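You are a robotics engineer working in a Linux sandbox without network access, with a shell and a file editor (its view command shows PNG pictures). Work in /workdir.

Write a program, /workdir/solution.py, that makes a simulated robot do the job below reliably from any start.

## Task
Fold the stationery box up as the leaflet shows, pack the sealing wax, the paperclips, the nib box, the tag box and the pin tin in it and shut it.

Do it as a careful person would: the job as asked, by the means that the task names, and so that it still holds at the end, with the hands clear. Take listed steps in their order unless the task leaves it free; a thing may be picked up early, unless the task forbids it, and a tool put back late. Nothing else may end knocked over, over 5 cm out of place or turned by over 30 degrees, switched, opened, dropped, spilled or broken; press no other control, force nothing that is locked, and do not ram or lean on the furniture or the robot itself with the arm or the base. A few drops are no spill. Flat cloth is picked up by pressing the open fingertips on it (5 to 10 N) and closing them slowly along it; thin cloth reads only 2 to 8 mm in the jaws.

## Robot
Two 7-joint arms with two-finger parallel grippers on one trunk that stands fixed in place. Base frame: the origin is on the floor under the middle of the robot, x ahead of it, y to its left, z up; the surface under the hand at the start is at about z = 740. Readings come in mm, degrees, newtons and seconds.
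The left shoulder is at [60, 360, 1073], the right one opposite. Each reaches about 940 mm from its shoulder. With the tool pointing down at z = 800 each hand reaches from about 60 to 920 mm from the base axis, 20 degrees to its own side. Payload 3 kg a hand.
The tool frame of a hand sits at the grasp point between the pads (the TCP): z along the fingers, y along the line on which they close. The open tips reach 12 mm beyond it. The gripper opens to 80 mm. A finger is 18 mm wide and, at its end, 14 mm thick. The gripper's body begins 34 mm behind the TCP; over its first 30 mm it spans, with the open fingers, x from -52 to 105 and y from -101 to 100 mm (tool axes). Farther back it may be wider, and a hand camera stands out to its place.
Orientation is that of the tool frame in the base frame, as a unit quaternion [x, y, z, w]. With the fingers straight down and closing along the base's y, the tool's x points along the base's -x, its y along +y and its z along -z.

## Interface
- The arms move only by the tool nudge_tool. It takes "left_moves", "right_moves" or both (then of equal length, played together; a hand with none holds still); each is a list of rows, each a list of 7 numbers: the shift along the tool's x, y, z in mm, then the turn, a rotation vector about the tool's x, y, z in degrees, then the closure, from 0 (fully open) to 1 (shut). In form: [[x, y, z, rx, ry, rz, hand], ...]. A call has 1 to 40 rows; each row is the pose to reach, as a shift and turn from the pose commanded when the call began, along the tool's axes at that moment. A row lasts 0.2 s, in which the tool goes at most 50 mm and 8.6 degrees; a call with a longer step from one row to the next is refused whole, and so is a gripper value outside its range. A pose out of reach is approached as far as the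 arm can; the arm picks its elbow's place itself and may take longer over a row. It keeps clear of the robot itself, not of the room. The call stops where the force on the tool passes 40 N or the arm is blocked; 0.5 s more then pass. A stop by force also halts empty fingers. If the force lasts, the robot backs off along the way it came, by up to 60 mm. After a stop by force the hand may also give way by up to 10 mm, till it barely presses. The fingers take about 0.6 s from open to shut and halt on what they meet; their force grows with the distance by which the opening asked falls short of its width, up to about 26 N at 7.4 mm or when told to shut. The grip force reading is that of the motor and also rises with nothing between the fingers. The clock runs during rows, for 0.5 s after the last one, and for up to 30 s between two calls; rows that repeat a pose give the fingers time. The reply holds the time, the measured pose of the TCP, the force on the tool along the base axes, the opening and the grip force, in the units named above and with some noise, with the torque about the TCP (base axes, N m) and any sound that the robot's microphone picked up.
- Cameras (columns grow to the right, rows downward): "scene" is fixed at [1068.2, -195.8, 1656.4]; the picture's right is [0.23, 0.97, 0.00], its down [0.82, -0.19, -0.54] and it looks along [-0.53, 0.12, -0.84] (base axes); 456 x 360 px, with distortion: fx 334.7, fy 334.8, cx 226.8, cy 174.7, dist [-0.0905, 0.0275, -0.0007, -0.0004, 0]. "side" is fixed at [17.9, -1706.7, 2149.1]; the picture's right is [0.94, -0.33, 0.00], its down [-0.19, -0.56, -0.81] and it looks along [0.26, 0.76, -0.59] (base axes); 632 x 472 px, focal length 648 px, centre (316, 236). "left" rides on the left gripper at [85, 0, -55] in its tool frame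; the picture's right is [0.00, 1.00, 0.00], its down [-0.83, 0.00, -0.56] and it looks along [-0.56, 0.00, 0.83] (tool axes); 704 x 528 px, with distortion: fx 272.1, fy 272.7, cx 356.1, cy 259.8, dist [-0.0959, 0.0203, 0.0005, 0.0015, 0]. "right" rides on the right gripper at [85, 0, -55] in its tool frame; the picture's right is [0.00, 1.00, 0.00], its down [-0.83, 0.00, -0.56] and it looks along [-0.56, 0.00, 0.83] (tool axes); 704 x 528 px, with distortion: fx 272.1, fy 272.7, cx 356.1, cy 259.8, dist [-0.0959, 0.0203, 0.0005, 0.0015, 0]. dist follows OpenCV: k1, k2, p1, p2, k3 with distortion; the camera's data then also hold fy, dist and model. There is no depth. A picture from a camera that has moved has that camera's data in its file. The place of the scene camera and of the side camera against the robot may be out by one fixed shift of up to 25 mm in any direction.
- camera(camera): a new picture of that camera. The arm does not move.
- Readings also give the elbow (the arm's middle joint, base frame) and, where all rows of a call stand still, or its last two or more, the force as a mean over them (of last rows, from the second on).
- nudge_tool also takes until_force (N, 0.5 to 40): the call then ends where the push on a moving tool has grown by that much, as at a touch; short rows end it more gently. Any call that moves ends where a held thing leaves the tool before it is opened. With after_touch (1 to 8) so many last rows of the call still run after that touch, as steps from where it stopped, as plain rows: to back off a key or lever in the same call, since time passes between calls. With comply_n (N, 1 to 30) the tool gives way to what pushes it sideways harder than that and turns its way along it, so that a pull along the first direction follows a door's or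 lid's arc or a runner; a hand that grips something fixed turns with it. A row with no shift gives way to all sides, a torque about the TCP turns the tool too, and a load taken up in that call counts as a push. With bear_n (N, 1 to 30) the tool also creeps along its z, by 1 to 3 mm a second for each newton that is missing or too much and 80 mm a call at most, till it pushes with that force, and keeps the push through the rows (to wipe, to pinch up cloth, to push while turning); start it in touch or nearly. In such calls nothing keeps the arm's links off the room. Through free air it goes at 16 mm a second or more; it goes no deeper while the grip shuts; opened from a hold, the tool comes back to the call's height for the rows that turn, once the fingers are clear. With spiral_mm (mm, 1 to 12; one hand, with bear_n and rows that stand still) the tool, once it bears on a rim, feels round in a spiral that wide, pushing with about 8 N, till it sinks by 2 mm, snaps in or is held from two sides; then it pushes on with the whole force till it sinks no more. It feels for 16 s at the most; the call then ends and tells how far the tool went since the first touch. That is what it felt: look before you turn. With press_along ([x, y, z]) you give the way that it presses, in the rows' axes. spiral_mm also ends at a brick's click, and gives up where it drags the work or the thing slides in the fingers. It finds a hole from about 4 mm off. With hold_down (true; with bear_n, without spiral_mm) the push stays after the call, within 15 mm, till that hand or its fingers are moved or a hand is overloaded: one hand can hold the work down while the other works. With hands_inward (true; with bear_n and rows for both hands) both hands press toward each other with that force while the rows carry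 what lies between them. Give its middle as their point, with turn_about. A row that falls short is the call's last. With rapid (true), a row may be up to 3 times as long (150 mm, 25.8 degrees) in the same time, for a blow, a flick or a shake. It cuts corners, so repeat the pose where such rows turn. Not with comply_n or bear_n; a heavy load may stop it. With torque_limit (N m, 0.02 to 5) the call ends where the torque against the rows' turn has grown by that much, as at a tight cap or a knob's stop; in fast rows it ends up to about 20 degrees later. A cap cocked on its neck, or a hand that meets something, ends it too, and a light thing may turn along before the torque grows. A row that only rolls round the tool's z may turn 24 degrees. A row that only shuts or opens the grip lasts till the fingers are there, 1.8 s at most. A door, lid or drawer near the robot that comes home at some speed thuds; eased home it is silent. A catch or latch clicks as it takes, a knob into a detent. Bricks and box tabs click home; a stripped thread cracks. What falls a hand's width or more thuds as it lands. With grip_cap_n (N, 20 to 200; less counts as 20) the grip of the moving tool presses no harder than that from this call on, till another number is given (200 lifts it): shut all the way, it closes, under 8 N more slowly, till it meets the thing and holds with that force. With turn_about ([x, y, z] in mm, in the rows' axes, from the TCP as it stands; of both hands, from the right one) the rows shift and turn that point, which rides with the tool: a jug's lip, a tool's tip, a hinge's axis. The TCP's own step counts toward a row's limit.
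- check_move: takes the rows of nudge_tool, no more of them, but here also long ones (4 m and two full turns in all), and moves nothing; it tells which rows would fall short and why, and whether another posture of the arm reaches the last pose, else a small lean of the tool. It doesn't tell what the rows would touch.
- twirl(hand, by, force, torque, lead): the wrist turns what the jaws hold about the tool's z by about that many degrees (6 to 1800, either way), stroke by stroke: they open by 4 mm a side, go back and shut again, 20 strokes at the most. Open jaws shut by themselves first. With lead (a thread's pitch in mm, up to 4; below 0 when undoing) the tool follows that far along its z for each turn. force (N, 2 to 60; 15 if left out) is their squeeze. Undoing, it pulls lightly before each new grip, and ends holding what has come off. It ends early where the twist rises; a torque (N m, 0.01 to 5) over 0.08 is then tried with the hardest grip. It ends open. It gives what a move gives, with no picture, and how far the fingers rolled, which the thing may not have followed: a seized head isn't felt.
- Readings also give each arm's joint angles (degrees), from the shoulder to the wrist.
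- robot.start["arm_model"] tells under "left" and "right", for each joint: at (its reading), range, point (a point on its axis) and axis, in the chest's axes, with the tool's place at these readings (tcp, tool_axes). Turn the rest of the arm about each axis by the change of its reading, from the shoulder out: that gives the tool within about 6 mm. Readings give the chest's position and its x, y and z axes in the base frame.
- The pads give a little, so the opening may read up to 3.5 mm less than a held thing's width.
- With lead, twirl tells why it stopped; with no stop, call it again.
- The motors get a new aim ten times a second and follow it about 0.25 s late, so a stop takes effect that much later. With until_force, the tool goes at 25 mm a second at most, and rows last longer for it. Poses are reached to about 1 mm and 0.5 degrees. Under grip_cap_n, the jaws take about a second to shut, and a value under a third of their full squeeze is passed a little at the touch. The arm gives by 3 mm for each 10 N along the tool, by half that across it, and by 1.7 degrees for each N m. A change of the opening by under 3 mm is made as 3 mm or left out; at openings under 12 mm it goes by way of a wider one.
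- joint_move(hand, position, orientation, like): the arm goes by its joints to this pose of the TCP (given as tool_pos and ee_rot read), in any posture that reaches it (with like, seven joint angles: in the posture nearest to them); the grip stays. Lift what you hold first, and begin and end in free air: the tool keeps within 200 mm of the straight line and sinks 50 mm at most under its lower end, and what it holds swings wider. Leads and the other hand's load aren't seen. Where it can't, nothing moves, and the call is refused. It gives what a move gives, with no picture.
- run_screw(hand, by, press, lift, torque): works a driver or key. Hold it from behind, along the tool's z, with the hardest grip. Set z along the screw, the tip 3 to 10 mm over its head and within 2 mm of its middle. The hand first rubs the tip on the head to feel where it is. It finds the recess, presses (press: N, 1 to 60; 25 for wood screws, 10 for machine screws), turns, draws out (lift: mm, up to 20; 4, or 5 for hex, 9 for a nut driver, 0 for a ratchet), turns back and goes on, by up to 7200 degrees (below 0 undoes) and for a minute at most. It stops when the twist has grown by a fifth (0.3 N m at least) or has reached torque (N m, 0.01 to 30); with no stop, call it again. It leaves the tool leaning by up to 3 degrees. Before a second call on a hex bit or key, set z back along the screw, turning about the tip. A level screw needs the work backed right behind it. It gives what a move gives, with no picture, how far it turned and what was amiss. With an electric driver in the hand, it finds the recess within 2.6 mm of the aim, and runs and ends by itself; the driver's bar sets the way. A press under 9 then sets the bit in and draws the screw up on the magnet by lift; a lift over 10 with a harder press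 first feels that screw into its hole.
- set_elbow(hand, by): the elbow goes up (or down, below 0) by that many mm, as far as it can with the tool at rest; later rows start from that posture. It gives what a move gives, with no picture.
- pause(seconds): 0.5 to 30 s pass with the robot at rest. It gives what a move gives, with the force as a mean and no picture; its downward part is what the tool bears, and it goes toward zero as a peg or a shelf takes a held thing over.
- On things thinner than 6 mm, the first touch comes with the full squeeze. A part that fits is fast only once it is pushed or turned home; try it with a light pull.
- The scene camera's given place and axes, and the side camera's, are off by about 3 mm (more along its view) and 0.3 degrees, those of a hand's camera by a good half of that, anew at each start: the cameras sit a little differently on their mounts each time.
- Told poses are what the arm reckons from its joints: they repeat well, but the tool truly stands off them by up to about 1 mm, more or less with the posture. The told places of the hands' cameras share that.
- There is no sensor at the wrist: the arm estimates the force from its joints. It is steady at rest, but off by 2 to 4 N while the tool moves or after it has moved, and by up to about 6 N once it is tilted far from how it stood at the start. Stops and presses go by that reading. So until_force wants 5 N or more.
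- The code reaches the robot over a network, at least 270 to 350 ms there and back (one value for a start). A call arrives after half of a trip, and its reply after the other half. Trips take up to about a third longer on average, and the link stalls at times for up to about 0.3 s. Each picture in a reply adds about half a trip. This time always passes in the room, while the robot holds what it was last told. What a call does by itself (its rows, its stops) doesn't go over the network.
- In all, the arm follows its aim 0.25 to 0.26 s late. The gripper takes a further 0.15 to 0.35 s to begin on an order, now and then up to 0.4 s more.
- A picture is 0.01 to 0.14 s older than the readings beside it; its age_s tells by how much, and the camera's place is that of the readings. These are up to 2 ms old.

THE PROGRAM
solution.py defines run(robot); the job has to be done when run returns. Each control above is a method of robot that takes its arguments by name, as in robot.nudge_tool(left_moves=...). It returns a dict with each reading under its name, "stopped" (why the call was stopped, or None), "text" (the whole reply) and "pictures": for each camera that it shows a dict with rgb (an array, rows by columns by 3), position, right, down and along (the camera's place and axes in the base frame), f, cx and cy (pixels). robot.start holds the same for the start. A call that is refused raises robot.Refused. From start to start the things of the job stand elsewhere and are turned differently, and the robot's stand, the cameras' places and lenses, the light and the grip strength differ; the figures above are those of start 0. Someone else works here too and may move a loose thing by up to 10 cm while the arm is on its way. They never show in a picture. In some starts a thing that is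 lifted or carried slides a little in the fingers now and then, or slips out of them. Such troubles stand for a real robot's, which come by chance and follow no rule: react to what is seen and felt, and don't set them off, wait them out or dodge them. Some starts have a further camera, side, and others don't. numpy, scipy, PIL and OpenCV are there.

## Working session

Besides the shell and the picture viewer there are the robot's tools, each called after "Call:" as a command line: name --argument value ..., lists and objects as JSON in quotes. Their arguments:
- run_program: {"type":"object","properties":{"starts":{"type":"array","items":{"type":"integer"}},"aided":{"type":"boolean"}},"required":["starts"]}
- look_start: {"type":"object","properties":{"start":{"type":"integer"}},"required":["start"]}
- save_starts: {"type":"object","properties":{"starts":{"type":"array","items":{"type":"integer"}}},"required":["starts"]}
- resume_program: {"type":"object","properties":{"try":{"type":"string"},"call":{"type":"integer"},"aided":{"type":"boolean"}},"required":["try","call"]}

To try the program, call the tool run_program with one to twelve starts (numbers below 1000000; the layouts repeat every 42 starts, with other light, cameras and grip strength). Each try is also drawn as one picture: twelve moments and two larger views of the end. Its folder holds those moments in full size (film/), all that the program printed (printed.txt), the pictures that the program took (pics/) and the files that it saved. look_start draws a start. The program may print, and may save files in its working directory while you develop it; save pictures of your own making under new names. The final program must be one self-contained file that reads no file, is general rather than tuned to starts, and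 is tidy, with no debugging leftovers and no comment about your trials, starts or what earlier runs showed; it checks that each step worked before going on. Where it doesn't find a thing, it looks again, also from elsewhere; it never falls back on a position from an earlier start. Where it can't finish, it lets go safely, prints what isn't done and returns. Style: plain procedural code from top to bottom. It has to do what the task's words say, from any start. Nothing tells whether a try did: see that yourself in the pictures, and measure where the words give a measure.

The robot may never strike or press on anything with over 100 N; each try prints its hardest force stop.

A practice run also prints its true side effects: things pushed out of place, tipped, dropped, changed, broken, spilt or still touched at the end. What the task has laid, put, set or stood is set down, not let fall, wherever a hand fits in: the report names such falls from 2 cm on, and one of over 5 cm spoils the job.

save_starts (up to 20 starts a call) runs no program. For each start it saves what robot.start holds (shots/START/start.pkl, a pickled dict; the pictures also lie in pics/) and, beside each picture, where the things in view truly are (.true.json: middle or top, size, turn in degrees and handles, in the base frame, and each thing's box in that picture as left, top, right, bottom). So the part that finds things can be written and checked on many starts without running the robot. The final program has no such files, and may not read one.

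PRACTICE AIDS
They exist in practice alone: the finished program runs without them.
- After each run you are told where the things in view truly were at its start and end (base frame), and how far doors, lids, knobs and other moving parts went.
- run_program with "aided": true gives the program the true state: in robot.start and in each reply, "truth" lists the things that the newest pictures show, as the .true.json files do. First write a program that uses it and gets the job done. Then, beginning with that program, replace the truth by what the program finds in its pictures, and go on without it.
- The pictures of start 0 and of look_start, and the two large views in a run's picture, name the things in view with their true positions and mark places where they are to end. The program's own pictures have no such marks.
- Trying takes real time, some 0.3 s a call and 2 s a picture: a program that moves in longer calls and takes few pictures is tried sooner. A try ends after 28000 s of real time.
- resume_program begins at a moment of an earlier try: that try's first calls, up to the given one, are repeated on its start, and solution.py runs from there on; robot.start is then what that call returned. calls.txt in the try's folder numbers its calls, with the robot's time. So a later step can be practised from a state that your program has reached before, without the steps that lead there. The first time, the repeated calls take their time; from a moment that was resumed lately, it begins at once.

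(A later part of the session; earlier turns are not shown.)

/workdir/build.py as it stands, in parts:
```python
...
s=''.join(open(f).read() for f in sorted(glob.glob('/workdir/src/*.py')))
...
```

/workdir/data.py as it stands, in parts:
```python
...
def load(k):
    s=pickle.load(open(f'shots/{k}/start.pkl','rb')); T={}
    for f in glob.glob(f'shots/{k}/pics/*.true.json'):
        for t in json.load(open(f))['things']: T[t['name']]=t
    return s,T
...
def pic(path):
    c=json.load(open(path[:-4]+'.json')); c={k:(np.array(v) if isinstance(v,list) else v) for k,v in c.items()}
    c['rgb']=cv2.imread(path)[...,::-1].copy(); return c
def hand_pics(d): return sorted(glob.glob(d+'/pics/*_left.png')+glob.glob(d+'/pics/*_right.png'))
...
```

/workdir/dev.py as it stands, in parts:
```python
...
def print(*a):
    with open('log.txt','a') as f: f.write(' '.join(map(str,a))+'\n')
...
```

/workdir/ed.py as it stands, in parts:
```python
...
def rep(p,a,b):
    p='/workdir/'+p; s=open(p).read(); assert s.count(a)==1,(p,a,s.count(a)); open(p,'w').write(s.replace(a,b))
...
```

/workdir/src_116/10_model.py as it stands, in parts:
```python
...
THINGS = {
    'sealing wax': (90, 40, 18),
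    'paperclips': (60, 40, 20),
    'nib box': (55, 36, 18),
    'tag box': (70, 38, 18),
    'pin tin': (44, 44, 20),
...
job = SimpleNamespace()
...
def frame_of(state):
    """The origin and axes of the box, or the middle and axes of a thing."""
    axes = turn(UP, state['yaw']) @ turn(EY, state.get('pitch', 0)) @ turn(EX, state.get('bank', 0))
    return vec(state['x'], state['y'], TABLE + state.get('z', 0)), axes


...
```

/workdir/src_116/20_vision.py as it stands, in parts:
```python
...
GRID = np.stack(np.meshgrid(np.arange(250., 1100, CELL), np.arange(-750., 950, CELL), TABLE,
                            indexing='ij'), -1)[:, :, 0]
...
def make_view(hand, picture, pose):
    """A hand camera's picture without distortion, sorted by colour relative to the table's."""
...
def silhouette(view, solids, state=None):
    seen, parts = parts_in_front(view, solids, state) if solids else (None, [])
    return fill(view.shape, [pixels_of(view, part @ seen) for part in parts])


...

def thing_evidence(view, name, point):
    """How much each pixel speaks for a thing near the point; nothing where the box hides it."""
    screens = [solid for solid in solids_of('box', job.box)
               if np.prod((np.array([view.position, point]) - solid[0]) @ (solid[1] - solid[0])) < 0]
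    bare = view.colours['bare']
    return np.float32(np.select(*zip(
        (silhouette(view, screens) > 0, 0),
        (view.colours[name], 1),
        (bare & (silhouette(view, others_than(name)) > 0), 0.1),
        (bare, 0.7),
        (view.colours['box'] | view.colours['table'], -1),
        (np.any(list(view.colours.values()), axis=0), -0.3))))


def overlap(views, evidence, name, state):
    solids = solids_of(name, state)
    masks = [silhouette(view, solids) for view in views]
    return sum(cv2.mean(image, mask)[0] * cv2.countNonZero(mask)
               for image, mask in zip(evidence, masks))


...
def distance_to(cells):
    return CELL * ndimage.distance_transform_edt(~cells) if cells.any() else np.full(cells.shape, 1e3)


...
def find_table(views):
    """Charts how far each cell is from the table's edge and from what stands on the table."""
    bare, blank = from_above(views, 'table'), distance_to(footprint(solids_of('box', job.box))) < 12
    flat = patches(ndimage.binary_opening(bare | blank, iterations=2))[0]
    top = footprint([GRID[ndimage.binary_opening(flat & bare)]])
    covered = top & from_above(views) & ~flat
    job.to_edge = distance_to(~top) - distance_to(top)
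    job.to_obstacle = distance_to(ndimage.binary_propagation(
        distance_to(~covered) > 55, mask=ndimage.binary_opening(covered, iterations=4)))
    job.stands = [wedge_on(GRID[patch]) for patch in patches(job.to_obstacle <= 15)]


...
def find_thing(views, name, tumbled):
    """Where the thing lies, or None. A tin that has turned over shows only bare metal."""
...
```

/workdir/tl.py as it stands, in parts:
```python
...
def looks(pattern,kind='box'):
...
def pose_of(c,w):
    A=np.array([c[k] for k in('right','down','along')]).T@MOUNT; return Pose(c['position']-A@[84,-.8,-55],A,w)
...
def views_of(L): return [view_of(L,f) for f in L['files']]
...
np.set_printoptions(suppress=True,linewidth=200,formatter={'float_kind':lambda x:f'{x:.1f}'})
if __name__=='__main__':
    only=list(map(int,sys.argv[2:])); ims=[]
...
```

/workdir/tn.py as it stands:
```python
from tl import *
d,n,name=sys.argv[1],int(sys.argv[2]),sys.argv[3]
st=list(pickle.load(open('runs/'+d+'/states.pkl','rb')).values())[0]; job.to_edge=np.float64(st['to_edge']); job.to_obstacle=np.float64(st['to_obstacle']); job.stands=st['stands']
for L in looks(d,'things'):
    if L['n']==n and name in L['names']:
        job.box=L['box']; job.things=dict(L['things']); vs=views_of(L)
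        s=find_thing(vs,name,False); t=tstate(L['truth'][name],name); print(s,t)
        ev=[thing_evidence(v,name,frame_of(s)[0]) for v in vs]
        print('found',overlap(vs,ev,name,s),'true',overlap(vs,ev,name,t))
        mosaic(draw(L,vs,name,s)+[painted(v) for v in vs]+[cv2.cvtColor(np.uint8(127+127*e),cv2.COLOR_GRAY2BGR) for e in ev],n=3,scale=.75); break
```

```bash
cd /workdir && awk '/MARK 330/{f=1} f{print} /MARK 402/{exit}' runs/116_start379/log.txt | cut -c1-150; awk '/MARK 644/{f=1} f{print} /DO 692/{exit}' runs/116_start409/log.txt | cut -c1-170
```

```text
MARK 330 786s rest_lid_on_table [ 2 13  1] [ 3 12  1]
  331 792s fold_up>hover |l [50.1 154.9 90.0] F[-2  2  0] w80 |r [-147.2 239.2 89.6] F[-2  0  0] | back=2
LOOK 333 608.2 73.1 179.1 ERR 0.5 0.3 -0.3 0.5s
  334 796s fold_up>press |l [50.0 156.2 10.1] F[-3  0  1] w80 | 
  335 799s fold_up>press |l [49.7 155.7 5.8] F[ 3 -1 21] w80 | tilt=4
  336 801s fold_up>press |l [49.7 155.7 5.7] F[ 5 -2 26] w80 | 
  337 803s lift_edge>reach_edge |r [-146.9 241.2 11.8] F[-3 -2  1] | 
  338 806s lift_edge>reach_edge |r [-147.5 239.8 3.5] F[-1 -1  4] | 
  339 808s fold_up>lift_edge |r [-139.3 241.4 3.5] F[-15  -1   2] | 
  340 809s fold_up>lift_edge |r [-139.3 241.4 3.5] F[-15  -1   2] | 
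  341 812s fold_up>lift_edge |r [-131.2 242.2 25.0] F[-13   0   1] | 610.4 71.1 178.2 wing-=33
  342 814s fold_up>lift_edge |r [-144.6 239.8 31.7] F[ 0 -1 -1] | wing-=12
LOOK 344 608.5 70.9 178.4 wing-=10 ERR -1.9 -0.2 0.2 wing-=-1 0.6s
  345 818s fold_up>reach_edge |r [-147.1 240.1 9.9] F[-1 -2  1] | 
  346 820s fold_up>reach_edge |r [-147.2 240.6 3.8] F[-1 -2  0] | 
  347 821s fold_wing>fold_up |r [-140.3 240.6 7.6] F[-15  -3   2] | wing-=17
  348 828s fold_wing>fold_up |r [-71.8 240.4 17.4] F[-1 -1  6] | wing-=158
  349 834s fold_up>wait |l [48.6 154.9 5.6] F[ 4 -2 25] w80 |r [-71.8 240.3 17.5] F[-3 -1  5] | 
  350 836s fold_wing>fold_up |r [-143.6 241.0 33.0] F[-2 -1  1] | wing-=93
  351 841s look_from_home>go_home |l [71.8 -156.8 253.4] F[0 1 1] w80 |r [59.9 301.8 252.9] F[-3 -2  0] w80 | 
  352 842s look_from_home>go_home |l [71.8 -156.6 253.2] F[0 1 1] w80 |r [59.9 301.8 253.0] F[-3 -2  1] w80 | 
LOOK 354 609.2 72.0 178.4 wing-=94 back=5 lid=2 ERR -1.1 -0.2 0.1 lid=-1 0.9s
MARK 354 842s fold [ 0 15  1] [ 4 11  1]
  355 851s fold_up>hover |l [-19.5 115.7 87.6] F[-1  1  1] w80 |r [146.3 241.5 88.3] F[-3 -1  0] | back=4
LOOK 357 609.9 71.1 178.4 ERR -0.5 -1.0 0.2 0.5s
  358 855s fold_up>press |l [-20.0 116.2 6.8] F[0 1 2] w80 | 
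  359 858s fold_up>press |l [-20.6 116.5 3.1] F[ 5 -2 22] w80 | back=0 lid=-0
  360 860s fold_up>press |l [-20.6 116.5 3.1] F[ 6 -3 26] w80 | 
  361 862s lift_edge>reach_edge |r [147.4 240.9 13.8] F[-3 -2  0] | 
  362 864s lift_edge>reach_edge |r [147.2 240.8 5.5] F[-1 -3  1] | 
  363 866s fold_up>lift_edge |r [137.8 241.7 5.4] F[6 2 3] | 
  364 868s fold_up>lift_edge |r [135.7 242.4 5.3] F[8 2 4] | 
  365 871s fold_up>lift_edge |r [129.5 242.1 25.2] F[ 7  1 -2] | 612.8 71.4 179.2 lid=2 wing+=24
  366 872s fold_up>lift_edge |r [143.5 241.2 34.3] F[-2 -2  0] | lid=-0 wing+=6
LOOK 368 612.1 70.1 179.5 wing+=7 ERR -0.7 -1.3 0.3 wing+=1 0.5s
  369 876s fold_up>reach_edge |r [147.0 241.3 13.0] F[-2 -2  2] | 
  370 877s fold_up>reach_edge |r [147.1 241.2 5.5] F[ 0 -2  1] | 
  371 879s fold_wing>fold_up |r [138.7 241.4 6.1] F[8 0 1] | 
  372 885s fold_wing>fold_up |r [70.0 240.6 19.4] F[-5 -3  6] | wing+=156
  373 892s fold_up>wait |l [-20.5 116.0 2.9] F[-5  0 22] w80 |r [70.2 240.7 19.1] F[-5 -3  5] | 
  374 894s fold_wing>fold_up |r [143.7 241.1 35.9] F[-2 -1 -1] | wing+=92
  375 902s look_from_home>go_home |l [72.4 -160.7 252.3] F[-1  1  1] w80 |r [68.9 300.6 252.8] F[-4  0 -1] w80 | 610.7 72.3 179.7 lid=3
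  376 902s look_from_home>go_home |l [72.4 -160.5 252.4] F[-1  1  1] w80 |r [69.0 300.6 252.8] F[-4  0 -1] w80 | 
LOOK 378 609.4 72.2 179.5 wing+=85 back=2 lid=3 ERR -1.3 -0.1 -0.2 wing+=-8 lid=-0 1.0s
MARK 378 902s fold [ 0 15  1] [ 4 11  1]
  379 909s fold_up>hover |l [0.2 155.2 89.9] F[-2  1  2] w80 |r [-13.9 336.6 88.0] F[-2 -1  2] | back=2
LOOK 381 610.4 72.4 179.6 ERR -0.3 0.2 0.2 0.5s
  382 913s fold_up>press |l [0.7 155.3 8.6] F[-1  2  2] w80 | 
  383 916s fold_up>press |l [0.3 155.5 4.6] F[ 9 -4 21] w80 | 
  384 918s fold_up>press |l [0.3 155.5 4.5] F[10 -5 25] w80 | 
  385 920s lift_edge>reach_edge |r [-12.6 337.9 11.6] F[-2 -2  1] | 
  386 922s lift_edge>reach_edge |r [-13.5 337.7 3.5] F[-2  1  2] | 
  387 924s fold_up>lift_edge |r [-13.7 330.6 3.6] F[-1  9  2] | 
  388 926s fold_up>lift_edge |r [-13.7 330.6 3.6] F[-2 13  2] | 
  389 928s fold_up>lift_edge |r [-13.3 316.9 25.8] F[-2  1 -1] | 
  390 930s fold_up>lift_edge |r [-13.6 334.5 32.1] F[-3 -2  0] | 
LOOK 392 610.4 72.0 179.9 flap=2 ERR -0.3 -0.1 0.5 flap=-1 0.4s
  393 933s fold_up>reach_edge |r [-13.8 337.7 11.1] F[-2 -2  2] | 
  394 935s fold_up>reach_edge |r [-13.0 338.4 3.3] F[-1 -2  3] | 
  395 937s fold_flap>fold_up |r [-13.1 330.2 4.2] F[-2  8  2] | 
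  396 942s fold_flap>fold_up |r [-13.0 269.1 27.1] F[-2  1  0] | flap=15
  397 948s fold_up>wait |l [0.2 154.9 4.5] F[ 8 -4 25] w80 |r [-13.1 269.5 26.9] F[-2  1 -1] | 
  398 951s fold_flap>fold_up |r [-12.8 334.7 32.9] F[ 0 -1  0] | 
  399 956s look_from_home>go_home |l [68.6 -158.1 252.6] F[-1  0  2] w80 |r [69.7 303.2 252.2] F[-3 -1 -2] w80 | 
  400 957s look_from_home>go_home |l [68.7 -157.9 252.5] F[-1  0  2] w80 |r [69.8 303.3 253.2] F[-2  0 -1] w80 | 
LOOK 402 610.0 72.2 179.6 flap=23 back=4 lid=3 ERR -1.0 -0.4 0.1 flap=8 lid=-1 1.3s
MARK 402 957s fold [ 0 15  2] [ 1 14  1]
MARK 644 1395s fold [6 9 1] [15  0  0]
DO 644 pack right sealing wax [149.0 -339.1 9.0]
  645 1399s pick>come_over |l [-107.7 303.1 252.7] F[ 2  0 -2] w80 |r [150.2 -338.4 207.2] F[ 0  0 -1] w80 | back=40
  647 1402s pack>pick |r [146.7 -339.6 59.4] F[ 2 -1  0] w54 | 
   ~ 647 sealing wax free [877.0 -385.0 9.0 0.0] was [811.0 -404.0 9.0 0.0]
A step broke off: the sealing wax has moved.
  649 1406s _>look_down |l [-107.8 303.1 252.7] F[ 2 -1 -1] w80 |r [144.8 -335.8 208.3] F[ 1 -1 -1] w80 | 
  651 1409s _>look_down |l [-107.7 302.3 252.4] F[ 2 -1 -1] w80 |r [119.4 -208.4 207.5] F[1 0 0] w80 | 
  653 1412s _>look_down |l [-107.8 302.8 252.5] F[ 1 -1 -2] w80 |r [112.2 -478.9 208.8] F[ 0  0 -1] w80 | 
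THINGS 654 sealing wax [214.1 -322.1 9.0] yaw4 tilt0 err[0.3 -1.7 0.0 0.0] 0.5s
SEEN 654 sealing wax [214.1 -322.1 9.0] yaw4 tilt0 err[0.3 -1.7 0.0 0.0] 1.3s
MARK 654 1412s down [6 9 1] [-10  -7   5]
  655 1416s handle>go_home |l [-107.8 302.8 252.5] F[ 1 -1 -2] w80 |r [112.2 -478.7 208.8] F[0 0 0] w80 | 
  656 1420s handle>go_home |l [-107.8 302.7 252.5] F[ 1  0 -2] w80 |r [-120.0 -155.8 251.9] F[ 0 -1 -1] w80 | 
DO 656 put_aside right sealing wax [214.1 -322.1 9.0]
  657 1423s pick>come_over |l [-108.2 302.8 252.8] F[ 1  0 -2] w80 |r [214.0 -322.3 206.5] F[ 0 -1  1] w80 | 
  659 1426s put_aside>pick |r [214.3 -321.7 61.2] F[1 0 0] w54 | 
  661 1428s put_aside>pick |r [213.7 -322.0 46.2] F[1 1 1] w54 | 
  662 1431s pick>lower |r [213.5 -322.0 12.0] F[0 1 1] w54 | 
  663 1432s pick>lower |r [213.6 -321.9 6.8] F[ 1 -1  2] w54 | 
  664 1435s pick>set_width |r [213.6 -322.0 6.8] F[ 1 -1  2] w39 g26 | 
   = 664 sealing wax held [-1.6 -0.5 10.2 0.0]
  665 1440s put_aside>carry |l [-108.2 302.8 252.8] F[ 1  0 -2] w80 |r [-73.5 -339.3 25.1] F[1 0 0] w39 | 
  666 1441s put_aside>lower |r [-73.6 -338.4 11.5] F[ 1 -1  0] w39 | 
  667 1443s put_aside>lower |r [-74.0 -338.7 7.3] F[1 0 1] w39 | 
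  668 1445s let_go>set_width |r [-73.9 -338.7 7.4] F[1 0 1] w46 g0 | 
   = 668 sealing wax free [591.0 -410.0 9.0 0.0]
  669 1446s put_aside>let_go |r [-73.8 -338.8 37.1] F[1 0 1] w46 | 
  670 1450s _>look_down |l [-108.2 302.8 252.8] F[ 1  0 -1] w80 |r [-21.2 -339.3 208.6] F[ 1 -2  0] w80 | 
  672 1453s _>look_down |l [-108.2 302.8 252.8] F[ 1  0 -1] w80 |r [-102.4 -207.2 207.7] F[1 0 0] w80 | 
  674 1457s _>look_down |l [-108.2 302.7 252.8] F[ 2  0 -1] w80 |r [-110.5 -477.1 208.5] F[ 0 -1  0] w80 | 
SEEN 675 sealing wax MISSING 1.5s
  676 1460s look_from_home>go_home |l [-108.2 302.7 252.8] F[ 2  0 -1] w80 |r [-110.5 -476.9 208.6] F[ 0 -1  0] w80 | 
  677 1464s look_from_home>go_home |l [-108.2 302.7 252.8] F[2 0 0] w80 |r [-118.2 -156.7 252.9] F[ 0 -1  0] w80 | 
LOOK 679 655.1 -70.1 1.4 ERR 0.0 -1.7 -0.1 0.5s
THINGS 679 sealing wax [-73.4 -341.0 9.0] yaw4 tilt0 err[-0.9 -2.7 0.0 0.0]; nib box MISSING 0.5s
  680 1468s look_from_home>survey |l [-165.3 384.3 338.3] F[ 1  0 -1] w80 |r [-177.8 -115.6 338.1] F[ 0 -1  0] w80 | 
  683 1473s look_from_home>survey |l [-44.9 391.2 288.7] F[ 1 -1 -1] w80 |r [-58.4 -128.7 288.1] F[0 0 1] w80 | 
  686 1479s look_from_home>survey |l [-126.2 363.6 253.5] F[ 2  1 -3] w80 |r [-137.3 -96.5 253.1] F[ 1 -1  0] w80 | 
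  689 1482s look_from_home>go_home |l [-107.6 302.5 253.4] F[ 1  0 -1] w80 |r [-118.8 -157.0 253.0] F[ 1 -1  0] w80 | 
  690 1483s look_from_home>go_home |l [-107.7 302.7 253.5] F[ 1  0 -1] w80 |r [-118.9 -156.8 253.1] F[ 1 -1  1] w80 | 
MARK 690 1483s look_down [11  4  0] [8 7 0]
MARK 690 1483s down [11  4  0] [8 7 0]
  691 1484s handle>go_home |l [-107.8 302.8 253.3] F[ 1  0 -1] w80 |r [-118.9 -156.8 253.1] F[1 0 0] w80 | 
  692 1486s handle>go_home |l [-107.7 302.7 253.5] F[ 1  0 -1] w80 |r [-118.9 -156.8 253.1] F[1 0 0] w80 | 
DO 692 pack right sealing wax [-73.4 -341.0 9.0]
```

```bash
cd /workdir && python tn.py 116_start409 675 'sealing wax'
```

```text
{'x': np.float64(589.6484472049689), 'y': np.float64(-411.7801242236025), 'z': np.float64(9.0), 'yaw': 186.5} {'x': 591.0, 'y': -410.0, 'z': 9.0, 'yaw': -174.0, 'pitch': 0, 'bank': 0}
found 12325.599928498268 true 12048.199927926065
```

View /workdir/pics/m11.png

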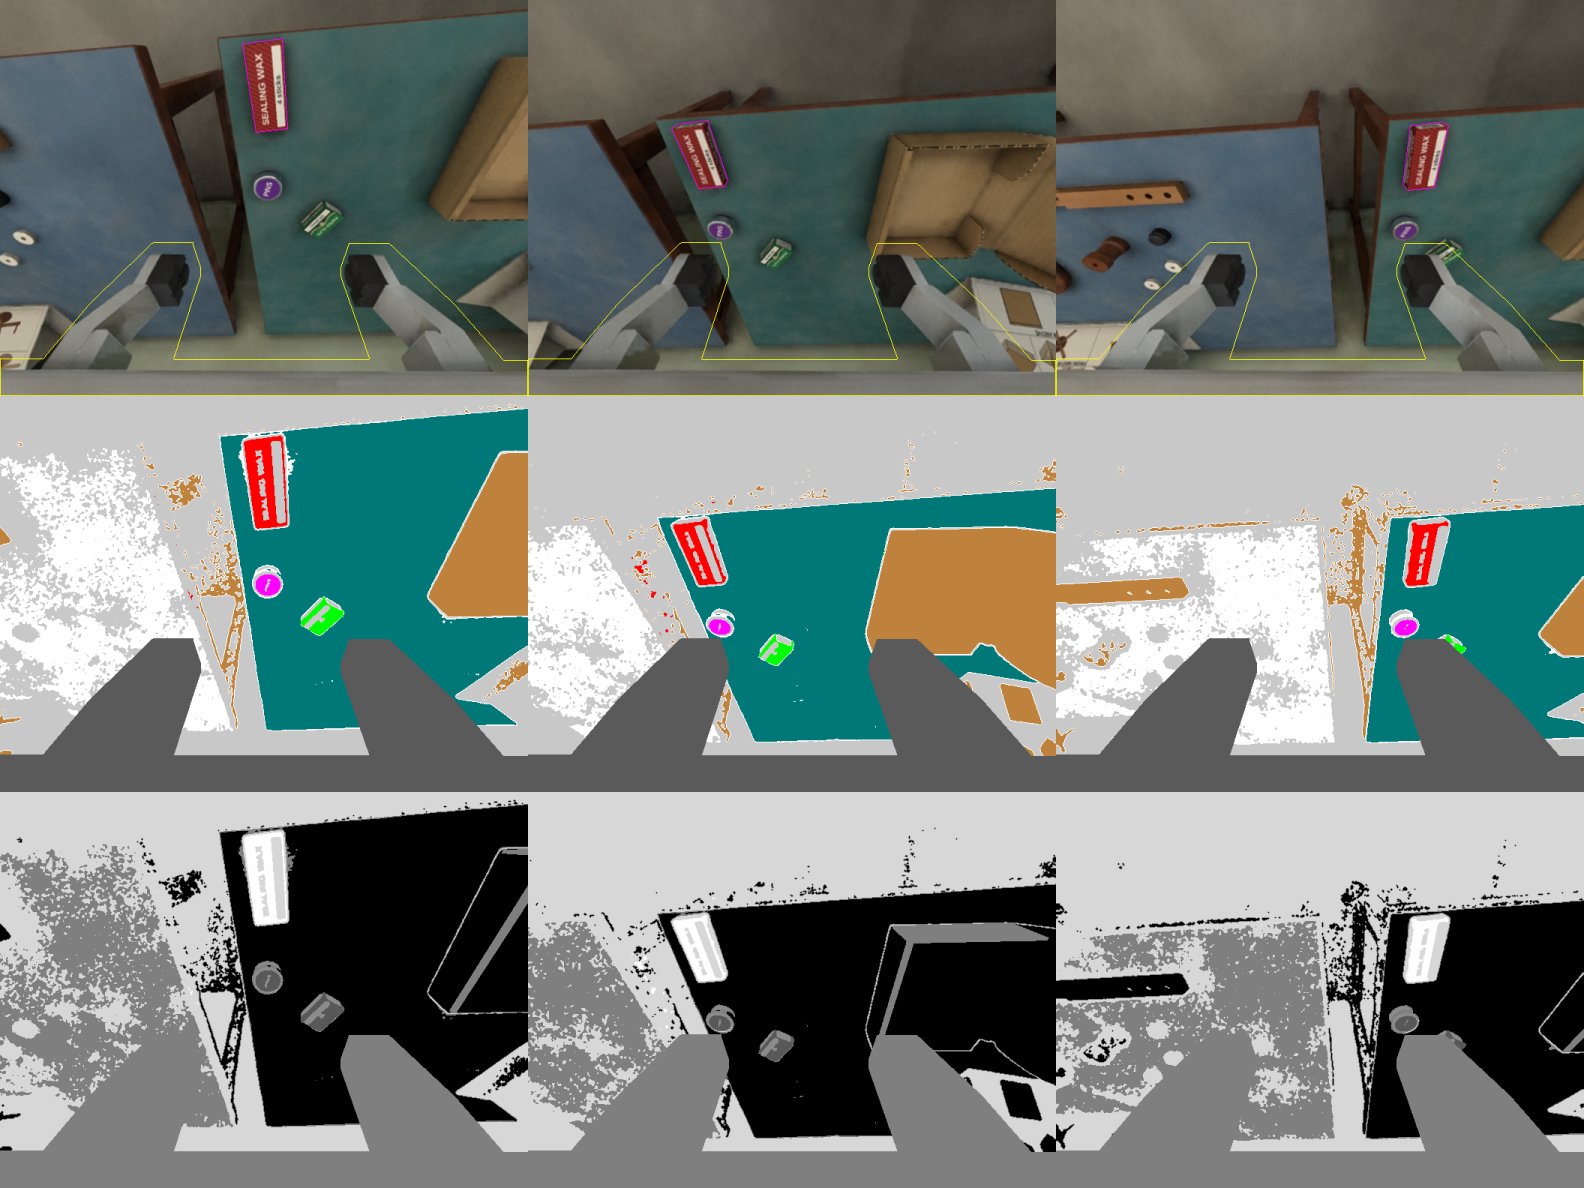

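```bash
cd /workdir && python - <<'EOF'
from ed import *
rep(V,'''    bare = view.colours['bare']
    return np.float32''','''    bare = view.colours['bare'] & (silhouette(view, [job.table_top]) > 0)
    card = ndimage.binary_opening(view.colours['box'], np.ones((5, 5)))
    return np.float32''')
rep(V,'''(view.colours['box'] | view.colours['table'], -1),''','''(card | view.colours['table'], -1),''')
rep(V,'''    job.to_edge = distance_to(~top)''','''    job.table_top = GRID[top][ConvexHull(GRID[top][:, :2]).vertices]
    job.to_edge = distance_to(~top)''')
EOF
cat > tq.py <<'EOF'
from tl import *
from multiprocessing import Pool
import tl
NEW=tl.thing_evidence
src=open('src_116/20_vision.py').read(); exec(src[src.index('def thing_evidence'):src.index('def overlap')],vars(tl)); OLD=tl.thing_evidence
def one(d):
    out=[]
    st=list(pickle.load(open(d+'/states.pkl','rb')).values())[0]; job.to_edge=np.float64(st['to_edge']); job.to_obstacle=np.float64(st['to_obstacle']); job.stands=st.get('stands',[])
    top=job.to_edge>0; job.table_top=GRID[top][ConvexHull(GRID[top][:, :2]).vertices]
    last=None; k=0
    for L in looks(d[5:],'things'):
        if len(L['pics'])!=3:
            k+=1
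            if k%8!=1: continue
        if not L['names']: continue
        job.box=L['box']; job.things=dict(L['things'])
        if last!=L['n']: vs=views_of(L); last=L['n']
        for name in L['names']:
            t=L['truth'].get(name)
            if not t: continue
            es=[]
            for v in (OLD,NEW):
                tl.thing_evidence=v; s=tl.find_thing(vs,name,L['tumbled'])
                es.append(np.linalg.norm(frame_of(s)[0]-t['centre']) if s else np.nan)
            out.append((d[5:],L['n'],name,len(vs),'tumbled' if 3<t['tilt'] or t['centre'][2]>756 else 'in' if t['centre'][2]>751 else 'out',es))
    return out
if __name__=='__main__':
    cv2.setNumThreads(0)
    R=[o for r in Pool(2).map(one,[d for p in sys.argv[1].split(',') for d in sorted(glob.glob('runs/'+p))],1) for o in r]
    for name in THINGS:
        for kind in ('in','out','tumbled'):
            E=np.array([o[5] for o in R if o[2]==name and o[4]==kind])
            if len(E): print(name,kind,len(E),'rms',np.sqrt(np.nanmean(E**2,0)),'max',np.nanmax(E,0),'none',np.isnan(E).sum(0))
    for o in R:
        if np.isnan(o[5]).sum()==1 or abs(o[5][0]-o[5][1])>2.5: print(o[:5],np.array(o[5]))
EOF
time python tq.py '116_*,113_start3[45]*,093_*'
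```

```text
sealing wax in 110 rms [1.3 1.3] max [2.3 2.6] none [0 0]
sealing wax out 103 rms [1.3 1.3] max [2.6 2.6] none [1 0]
paperclips in 85 rms [1.3 1.3] max [2.7 2.5] none [0 0]
paperclips out 104 rms [1.5 1.5] max [2.8 2.8] none [0 0]
nib box in 67 rms [3.1 1.8] max [13.0 5.4] none [0 0]
nib box out 72 rms [1.4 1.4] max [3.2 3.2] none [0 0]
nib box tumbled 33 rms [9.6 9.5] max [23.3 22.8] none [0 0]
tag box in 48 rms [1.4 1.4] max [2.8 2.8] none [0 0]
tag box out 71 rms [1.6 1.6] max [3.9 3.9] none [0 0]
tag box tumbled 23 rms [3.4 3.6] max [15.4 16.6] none [0 0]
pin tin in 27 rms [1.8 1.9] max [2.9 3.4] none [0 0]
pin tin out 96 rms [1.4 1.4] max [3.6 3.6] none [0 0]
pin tin tumbled 73 rms [31.8 31.8] max [250.6 250.6] none [6 6]
('116_start336', 457, 'nib box', 3, 'in') [4.9 1.3]
('116_start353', 458, 'nib box', 3, 'in') [6.2 1.4]
('116_start383', 475, 'nib box', 3, 'in') [11.9 3.5]
('116_start391', 479, 'nib box', 3, 'in') [4.0 0.8]
('116_start409', 675, 'sealing wax', 3, 'out') [nan 2.2]
('113_start342', 482, 'nib box', 3, 'in') [3.8 1.2]
('113_start353', 443, 'nib box', 3, 'in') [13.0 1.7]
('113_start353', 481, 'nib box', 3, 'in') [6.6 1.5]
real	6m13.356s
user	11m25.753s
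sys	0m1.019s
```

```bash
cd /workdir && cat src/45_blank.py && cat build.py && python - <<'EOF'
from tl import *
d='runs/116_start383'
st=list(pickle.load(open(d+'/states.pkl','rb')).values())[-3]
vars(job).update({k:(np.float64(v) if isinstance(v,np.ndarray) and v.dtype==np.float16 else v) for k,v in st.items()})
top=job.to_edge>0; job.table_top=GRID[top][ConvexHull(GRID[top][:, :2]).vertices]; print(len(job.table_top))
fs=sorted([f for f in hand_pics(d) if '/000' not in f],key=lambda f:int(f.split('/')[-1].split('_')[0]))
for f in fs:
    c=pic(f)
    if c['position'][2]<740+135 :
        h=f.split('_')[-1][:-4]; v=make_view(h,c,pose_of(c,60)); t=time.time(); s=silhouette(v,[job.table_top])>0; t=time.time()-t
        print(f[-14:],f"{c['position'][2]-740:.0f}",f"{s[v.colours['table']].mean():.3f} {t*1000:.0f}ms",end='; ')
EOF
```

```text
# -------------------------------------------------------- placing the blank

DRAG_POINTS = np.array([(0., -65., 0.), (0., 210., 0.)])
TRAIL = 600


def support(state, points):
    """How far points of the blank are from the table's edge, as far as that matters."""
    return np.minimum(at_points(job.to_edge, in_base(state, points)), 55)


def room_round(state):
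    return job.to_obstacle[footprint(solids_of('box', state))].min()


def working_place():
    """Where the blank lies square between the arms, well on the table and in the open."""
    def cost(state):
        least = support(state, [(x, y, 0) for x in (-SIDE_X, SIDE_X) for y in (-180, 300)]).min()
        return (abs(state['x'] - 570) + 5 * abs(state['yaw'] - square) + 10 * max(25 - least, 0)
                + 1.5 * (55 - least) * (state['x'] < 630) + 3 * max(80 - room_round(state), 0))

    square = 180 * round(job.box['yaw'] / 180)
    return min(({'x': x, 'y': -70 * cos_sin(square)[0], 'yaw': square + askew}
                for x in range(500, 700, 10) for askew in range(-8, 9, 2)), key=cost)


def dragged(state, end, way):
    """The states that the blank goes through in a drag: it follows like a trailer of length TRAIL."""
    states = []
    for _ in range(5):
        point = in_base(state, DRAG_POINTS[end]) + way / 5
        sideways = way / 5 @ frame_of(state)[1][:, 0]
        yaw = state['yaw'] + np.degrees(sideways / TRAIL) * (-1 if end else 1)
        x, y, _ = point - turn(UP, yaw) @ DRAG_POINTS[end]
        state = {'x': x, 'y': y, 'yaw': yaw}
        states.append(state)
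    return states


def next_stroke(state, goal):
    """The drag that gains most and keeps the blank on the table and in the open; None at the goal."""
    ways = in_base(goal, DRAG_POINTS) - in_base(state, DRAG_POINTS)
    to_lid = frame_of(state)[1][:, 1]
    best, stroke = -np.inf, None
    for end, longest, veer in product((0, 1), (170, 100, 50), (0, 15, -15, 30, -30)):
        length = np.linalg.norm(ways[end])
        way = turn(UP, veer) @ ways[end] * longest / max(length, longest)
        course = dragged(state, end, way)
        gain = (length - np.linalg.norm(ways[end] - way) + 0.4 * way @ to_lid * (1 if end else -1)
                + 10 * support(course[-1], DRAG_POINTS).min()
                + 20 * min(15, *map(room_round, course)))
        if length > 10 and gain > best:
            spots = [DRAG_POINTS[end] + aside * EX for aside in (0, 25, -25, 50, -50, 70, -70)]
            best, stroke = gain, (spots[np.argmax(np.minimum(support(state, spots), 35))], way, course)
    return stroke


def swept_to(goal):
    """The cells that the blank sweeps on its way to the goal."""
    states = [job.box]
    for _ in range(12):
        stroke = next_stroke(states[-1], goal)
        if not stroke:
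            break
        states += stroke[2]
    return footprint([solid for state in states[1:] for solid in solids_of('box', state)])


def drag(point, way, course):
    """Drags a point of the blank under a lightly pressing fingertip, allowing for its slip."""
    hand = hand_at(point)
    stance = point, attitude(near_side(), unit(near_side() + unit(point)), 15), 0
    hover({hand: standing(*stance), other(hand): home_of(other(hand), standing(*stance))})
    press(hand, standing(*stance), 8)
    move(hand, job.aim[hand]._replace(position=job.aim[hand].position + 1.12 * way), step=9, rest=1)
    job.box = course[-1]


def place_blank():
    goal = working_place()
    for _ in range(20):
        make_room(room_for_folding(goal) | (distance_to(swept_to(goal)) < 15))
        stroke = next_stroke(job.box, goal)
        if not stroke:
            return
        attempt(drag, *stroke)
        look_from_home()
    raise Trouble('the blank does not slide into place')

#!/usr/bin/env python3
"""build.py [final] [truth] [main=file] [from=run:call]"""
import sys,glob,pickle,base64,zlib
a=dict((x.split('=')+[1])[:2] for x in sys.argv[1:])
s=''.join(open(f).read() for f in sorted(glob.glob('/workdir/src/*.py')))
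if 'final' not in a:
    s+=open('/workdir/dev.py').read()+f"USE_TRUTH={'truth' in a}\n"; r=None
    if 'from' in a:
        d,n=a['from'].split(':'); st=pickle.load(open(glob.glob(f'/workdir/runs/{d}*')[0]+'/states.pkl','rb'))
        r=base64.b64encode(zlib.compress(pickle.dumps((int(n),st[int(n)]))))
    s+=f'RESUME={r!r}\n'
    if 'main' in a: s+=open(a['main']).read()
compile(s,'s','exec'); open('/workdir/solution.py','w').write(s)
import ast,builtins
src=''.join(open(f).read() for f in sorted(glob.glob('/workdir/src/*.py'))); import symtable
top=symtable.symtable(src,'s','exec'); known={x.get_name() for x in top.get_symbols() if x.is_assigned() or x.is_imported() or x.is_namespace()}; used=set()
def walk(t):
    for x in t.get_symbols():
        if x.is_referenced() and (x.is_global() or t is top): used.add(x.get_name())
    for c in t.get_children(): walk(c)
walk(top)
if used-known-set(dir(builtins)): print('UNDEFINED',used-known-set(dir(builtins)))
if known-used-{'run'}: print('unused',known-used-{'run'})
long=[k+1 for k,l in enumerate(src.split('\n')) if len(l)>105]
if long: print('long lines',long)
32
/017_right.png 126 1.000 1ms; /045_right.png 126 1.000 1ms; s/153_left.png 124 0.988 1ms; s/164_left.png 41 0.991 1ms; /165_right.png 101 1.000 1ms; s/192_left.png 71 1.000 1ms; /193_right.png 102 1.000 0ms; s/207_left.png 132 0.998 1ms; /227_right.png 132 1.000 1ms; s/264_left.png 53 1.000 1ms; /265_right.png 124 1.000 1ms; s/277_left.png 132 0.997 1ms; s/302_left.png 119 0.999 1ms; /303_right.png 105 0.993 1ms; s/323_left.png 120 1.000 1ms; /324_right.png 105 0.994 1ms; /355_right.png 122 1.000 1ms; s/365_left.png 98 1.000 1ms; /366_right.png 40 1.000 1ms; /381_right.png 126 0.997 1ms; s/413_left.png 97 1.000 1ms; /414_right.png 70 1.000 1ms; s/438_left.png 97 1.000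 1ms; /439_right.png 52 1.000 1ms; s/452_left.png 120 1.000 1ms; /453_right.png 105 0.993 1ms; /473_right.png 126 0.996 1ms; /495_right.png 127 0.994 1ms; s/516_left.png 127 1.000 1ms; /538_right.png 129 1.000 1ms; /554_right.png 129 1.000 1ms; s/575_left.png 125 1.000 1ms; /598_right.png 126 1.000 0ms; s/622_left.png 120 1.000 1ms; /623_right.png 105 0.994 1ms; s/632_left.png 109 0.936 1ms; /633_right.png 103 0.996 1ms; 
```

```bash
cd /workdir && ./build.py final && wc solution.py && python -c "import ast;ast.parse(open('solution.py').read())" && grep -n "open(\|pickle\|truth\|log.txt\|imwrite\|\.save(" solution.py | head; tail -60 solution.py
```

```text
 1636  8916 70606 solution.py
    hover({helper: on_side_wall(), hand: behind_lid(14, 1, 160)})
    pinch(helper, on_side_wall())
    move(hand, behind_lid(*LID_WAY[3]))
    move(hand, *(behind_lid(*place) for place in LID_WAY[4:]), behind_lid(90, 40, 135), step=9)
    set_width(helper, 24)
    waiting = touching(vec(0, -150, 85), attitude(-EY, -EY, 28))
    clear = job.aim[helper].position - 35 * job.aim[helper].axes[:, 2]
    move(helper, job.aim[helper]._replace(position=clear), waiting, step=20)
    move(hand, behind_lid(90, 55, 125), behind_lid(90, 65, 108), behind_lid(90, 71, 95), step=5)
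    look({'back': 90, 'lid': 70})
    move_both({hand: [behind_lid(90, 71, 95)], helper: [on_flap(71, 55, 28)]}, step=12)
    move(helper, on_flap(71, 90, 24), on_flap(71, 110, 24), step=3)
    unloaded = job.reply[hand + '_force'][2]
    move_both({hand: [behind_lid(90, lid, 95) for lid in range(72, 80)],
               helper: [on_flap(lid, 181 - lid, 24) for lid in range(72, 80)]}, step=4, rest=1)
    if job.reply[hand + '_force'][2] - unloaded > 12:
        raise Trouble('the flap or a wing has landed on a wall')
    move(helper, touching(vec(0, -100, 66), attitude(-EY, -EY, 28)), step=5)
    move_both({hand: [behind_lid(90, lid, 95) for lid in (84, 88, 91, 94.5)]}, step=2.5)
    wait(SETTING_TIME)
    move(hand, raised(job.aim[hand], 20), step=4)


def shut_box():
    look_from_home()
    for _ in range(4):
        attempt(shut_lid)
        job.box.update(back=60, lid=30)
        go_home()
        wait(3)
        look({'back': 88, 'lid': 90})
        if job.box['back'] + job.box['lid'] > 172:
            return
    raise Trouble('the lid does not stay shut')


# ------------------------------------------------------------------ the job

def begin(robot):
    job.robot, job.reply = robot, robot.start
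    job.aim = {hand: measured(hand) for hand in SIDE_OF}
    job.table_tint, job.mount, job.things, job.packed = {}, {}, {}, set()
    job.clicks, job.rolled, job.least_room = 0, False, -CARD_GIVES
    job.box, job.level = dict.fromkeys(BOX_STEPS, 0), dict.fromkeys(SIDE_OF, 0)
    move_both({hand: [job.aim[hand]] for hand in SIDE_OF}, grip_cap_n=GRIP_FORCE)


def run(robot):
    begin(robot)
    stages = {'finding the things': find_everything, 'placing the blank': place_blank,
              'folding the box': fold_box, 'packing it': pack_things, 'shutting it': shut_box}
    try:
        for what, stage in list(stages.items()):
            stage()
            del stages[what]
        print('The box is folded, packed and shut.')
    except (Trouble, robot.Refused) as trouble:
        print(f"Stopped, because {trouble}. Not done: {', '.join(stages)}.")
        with suppress(Trouble, robot.Refused):
            go_home()
```

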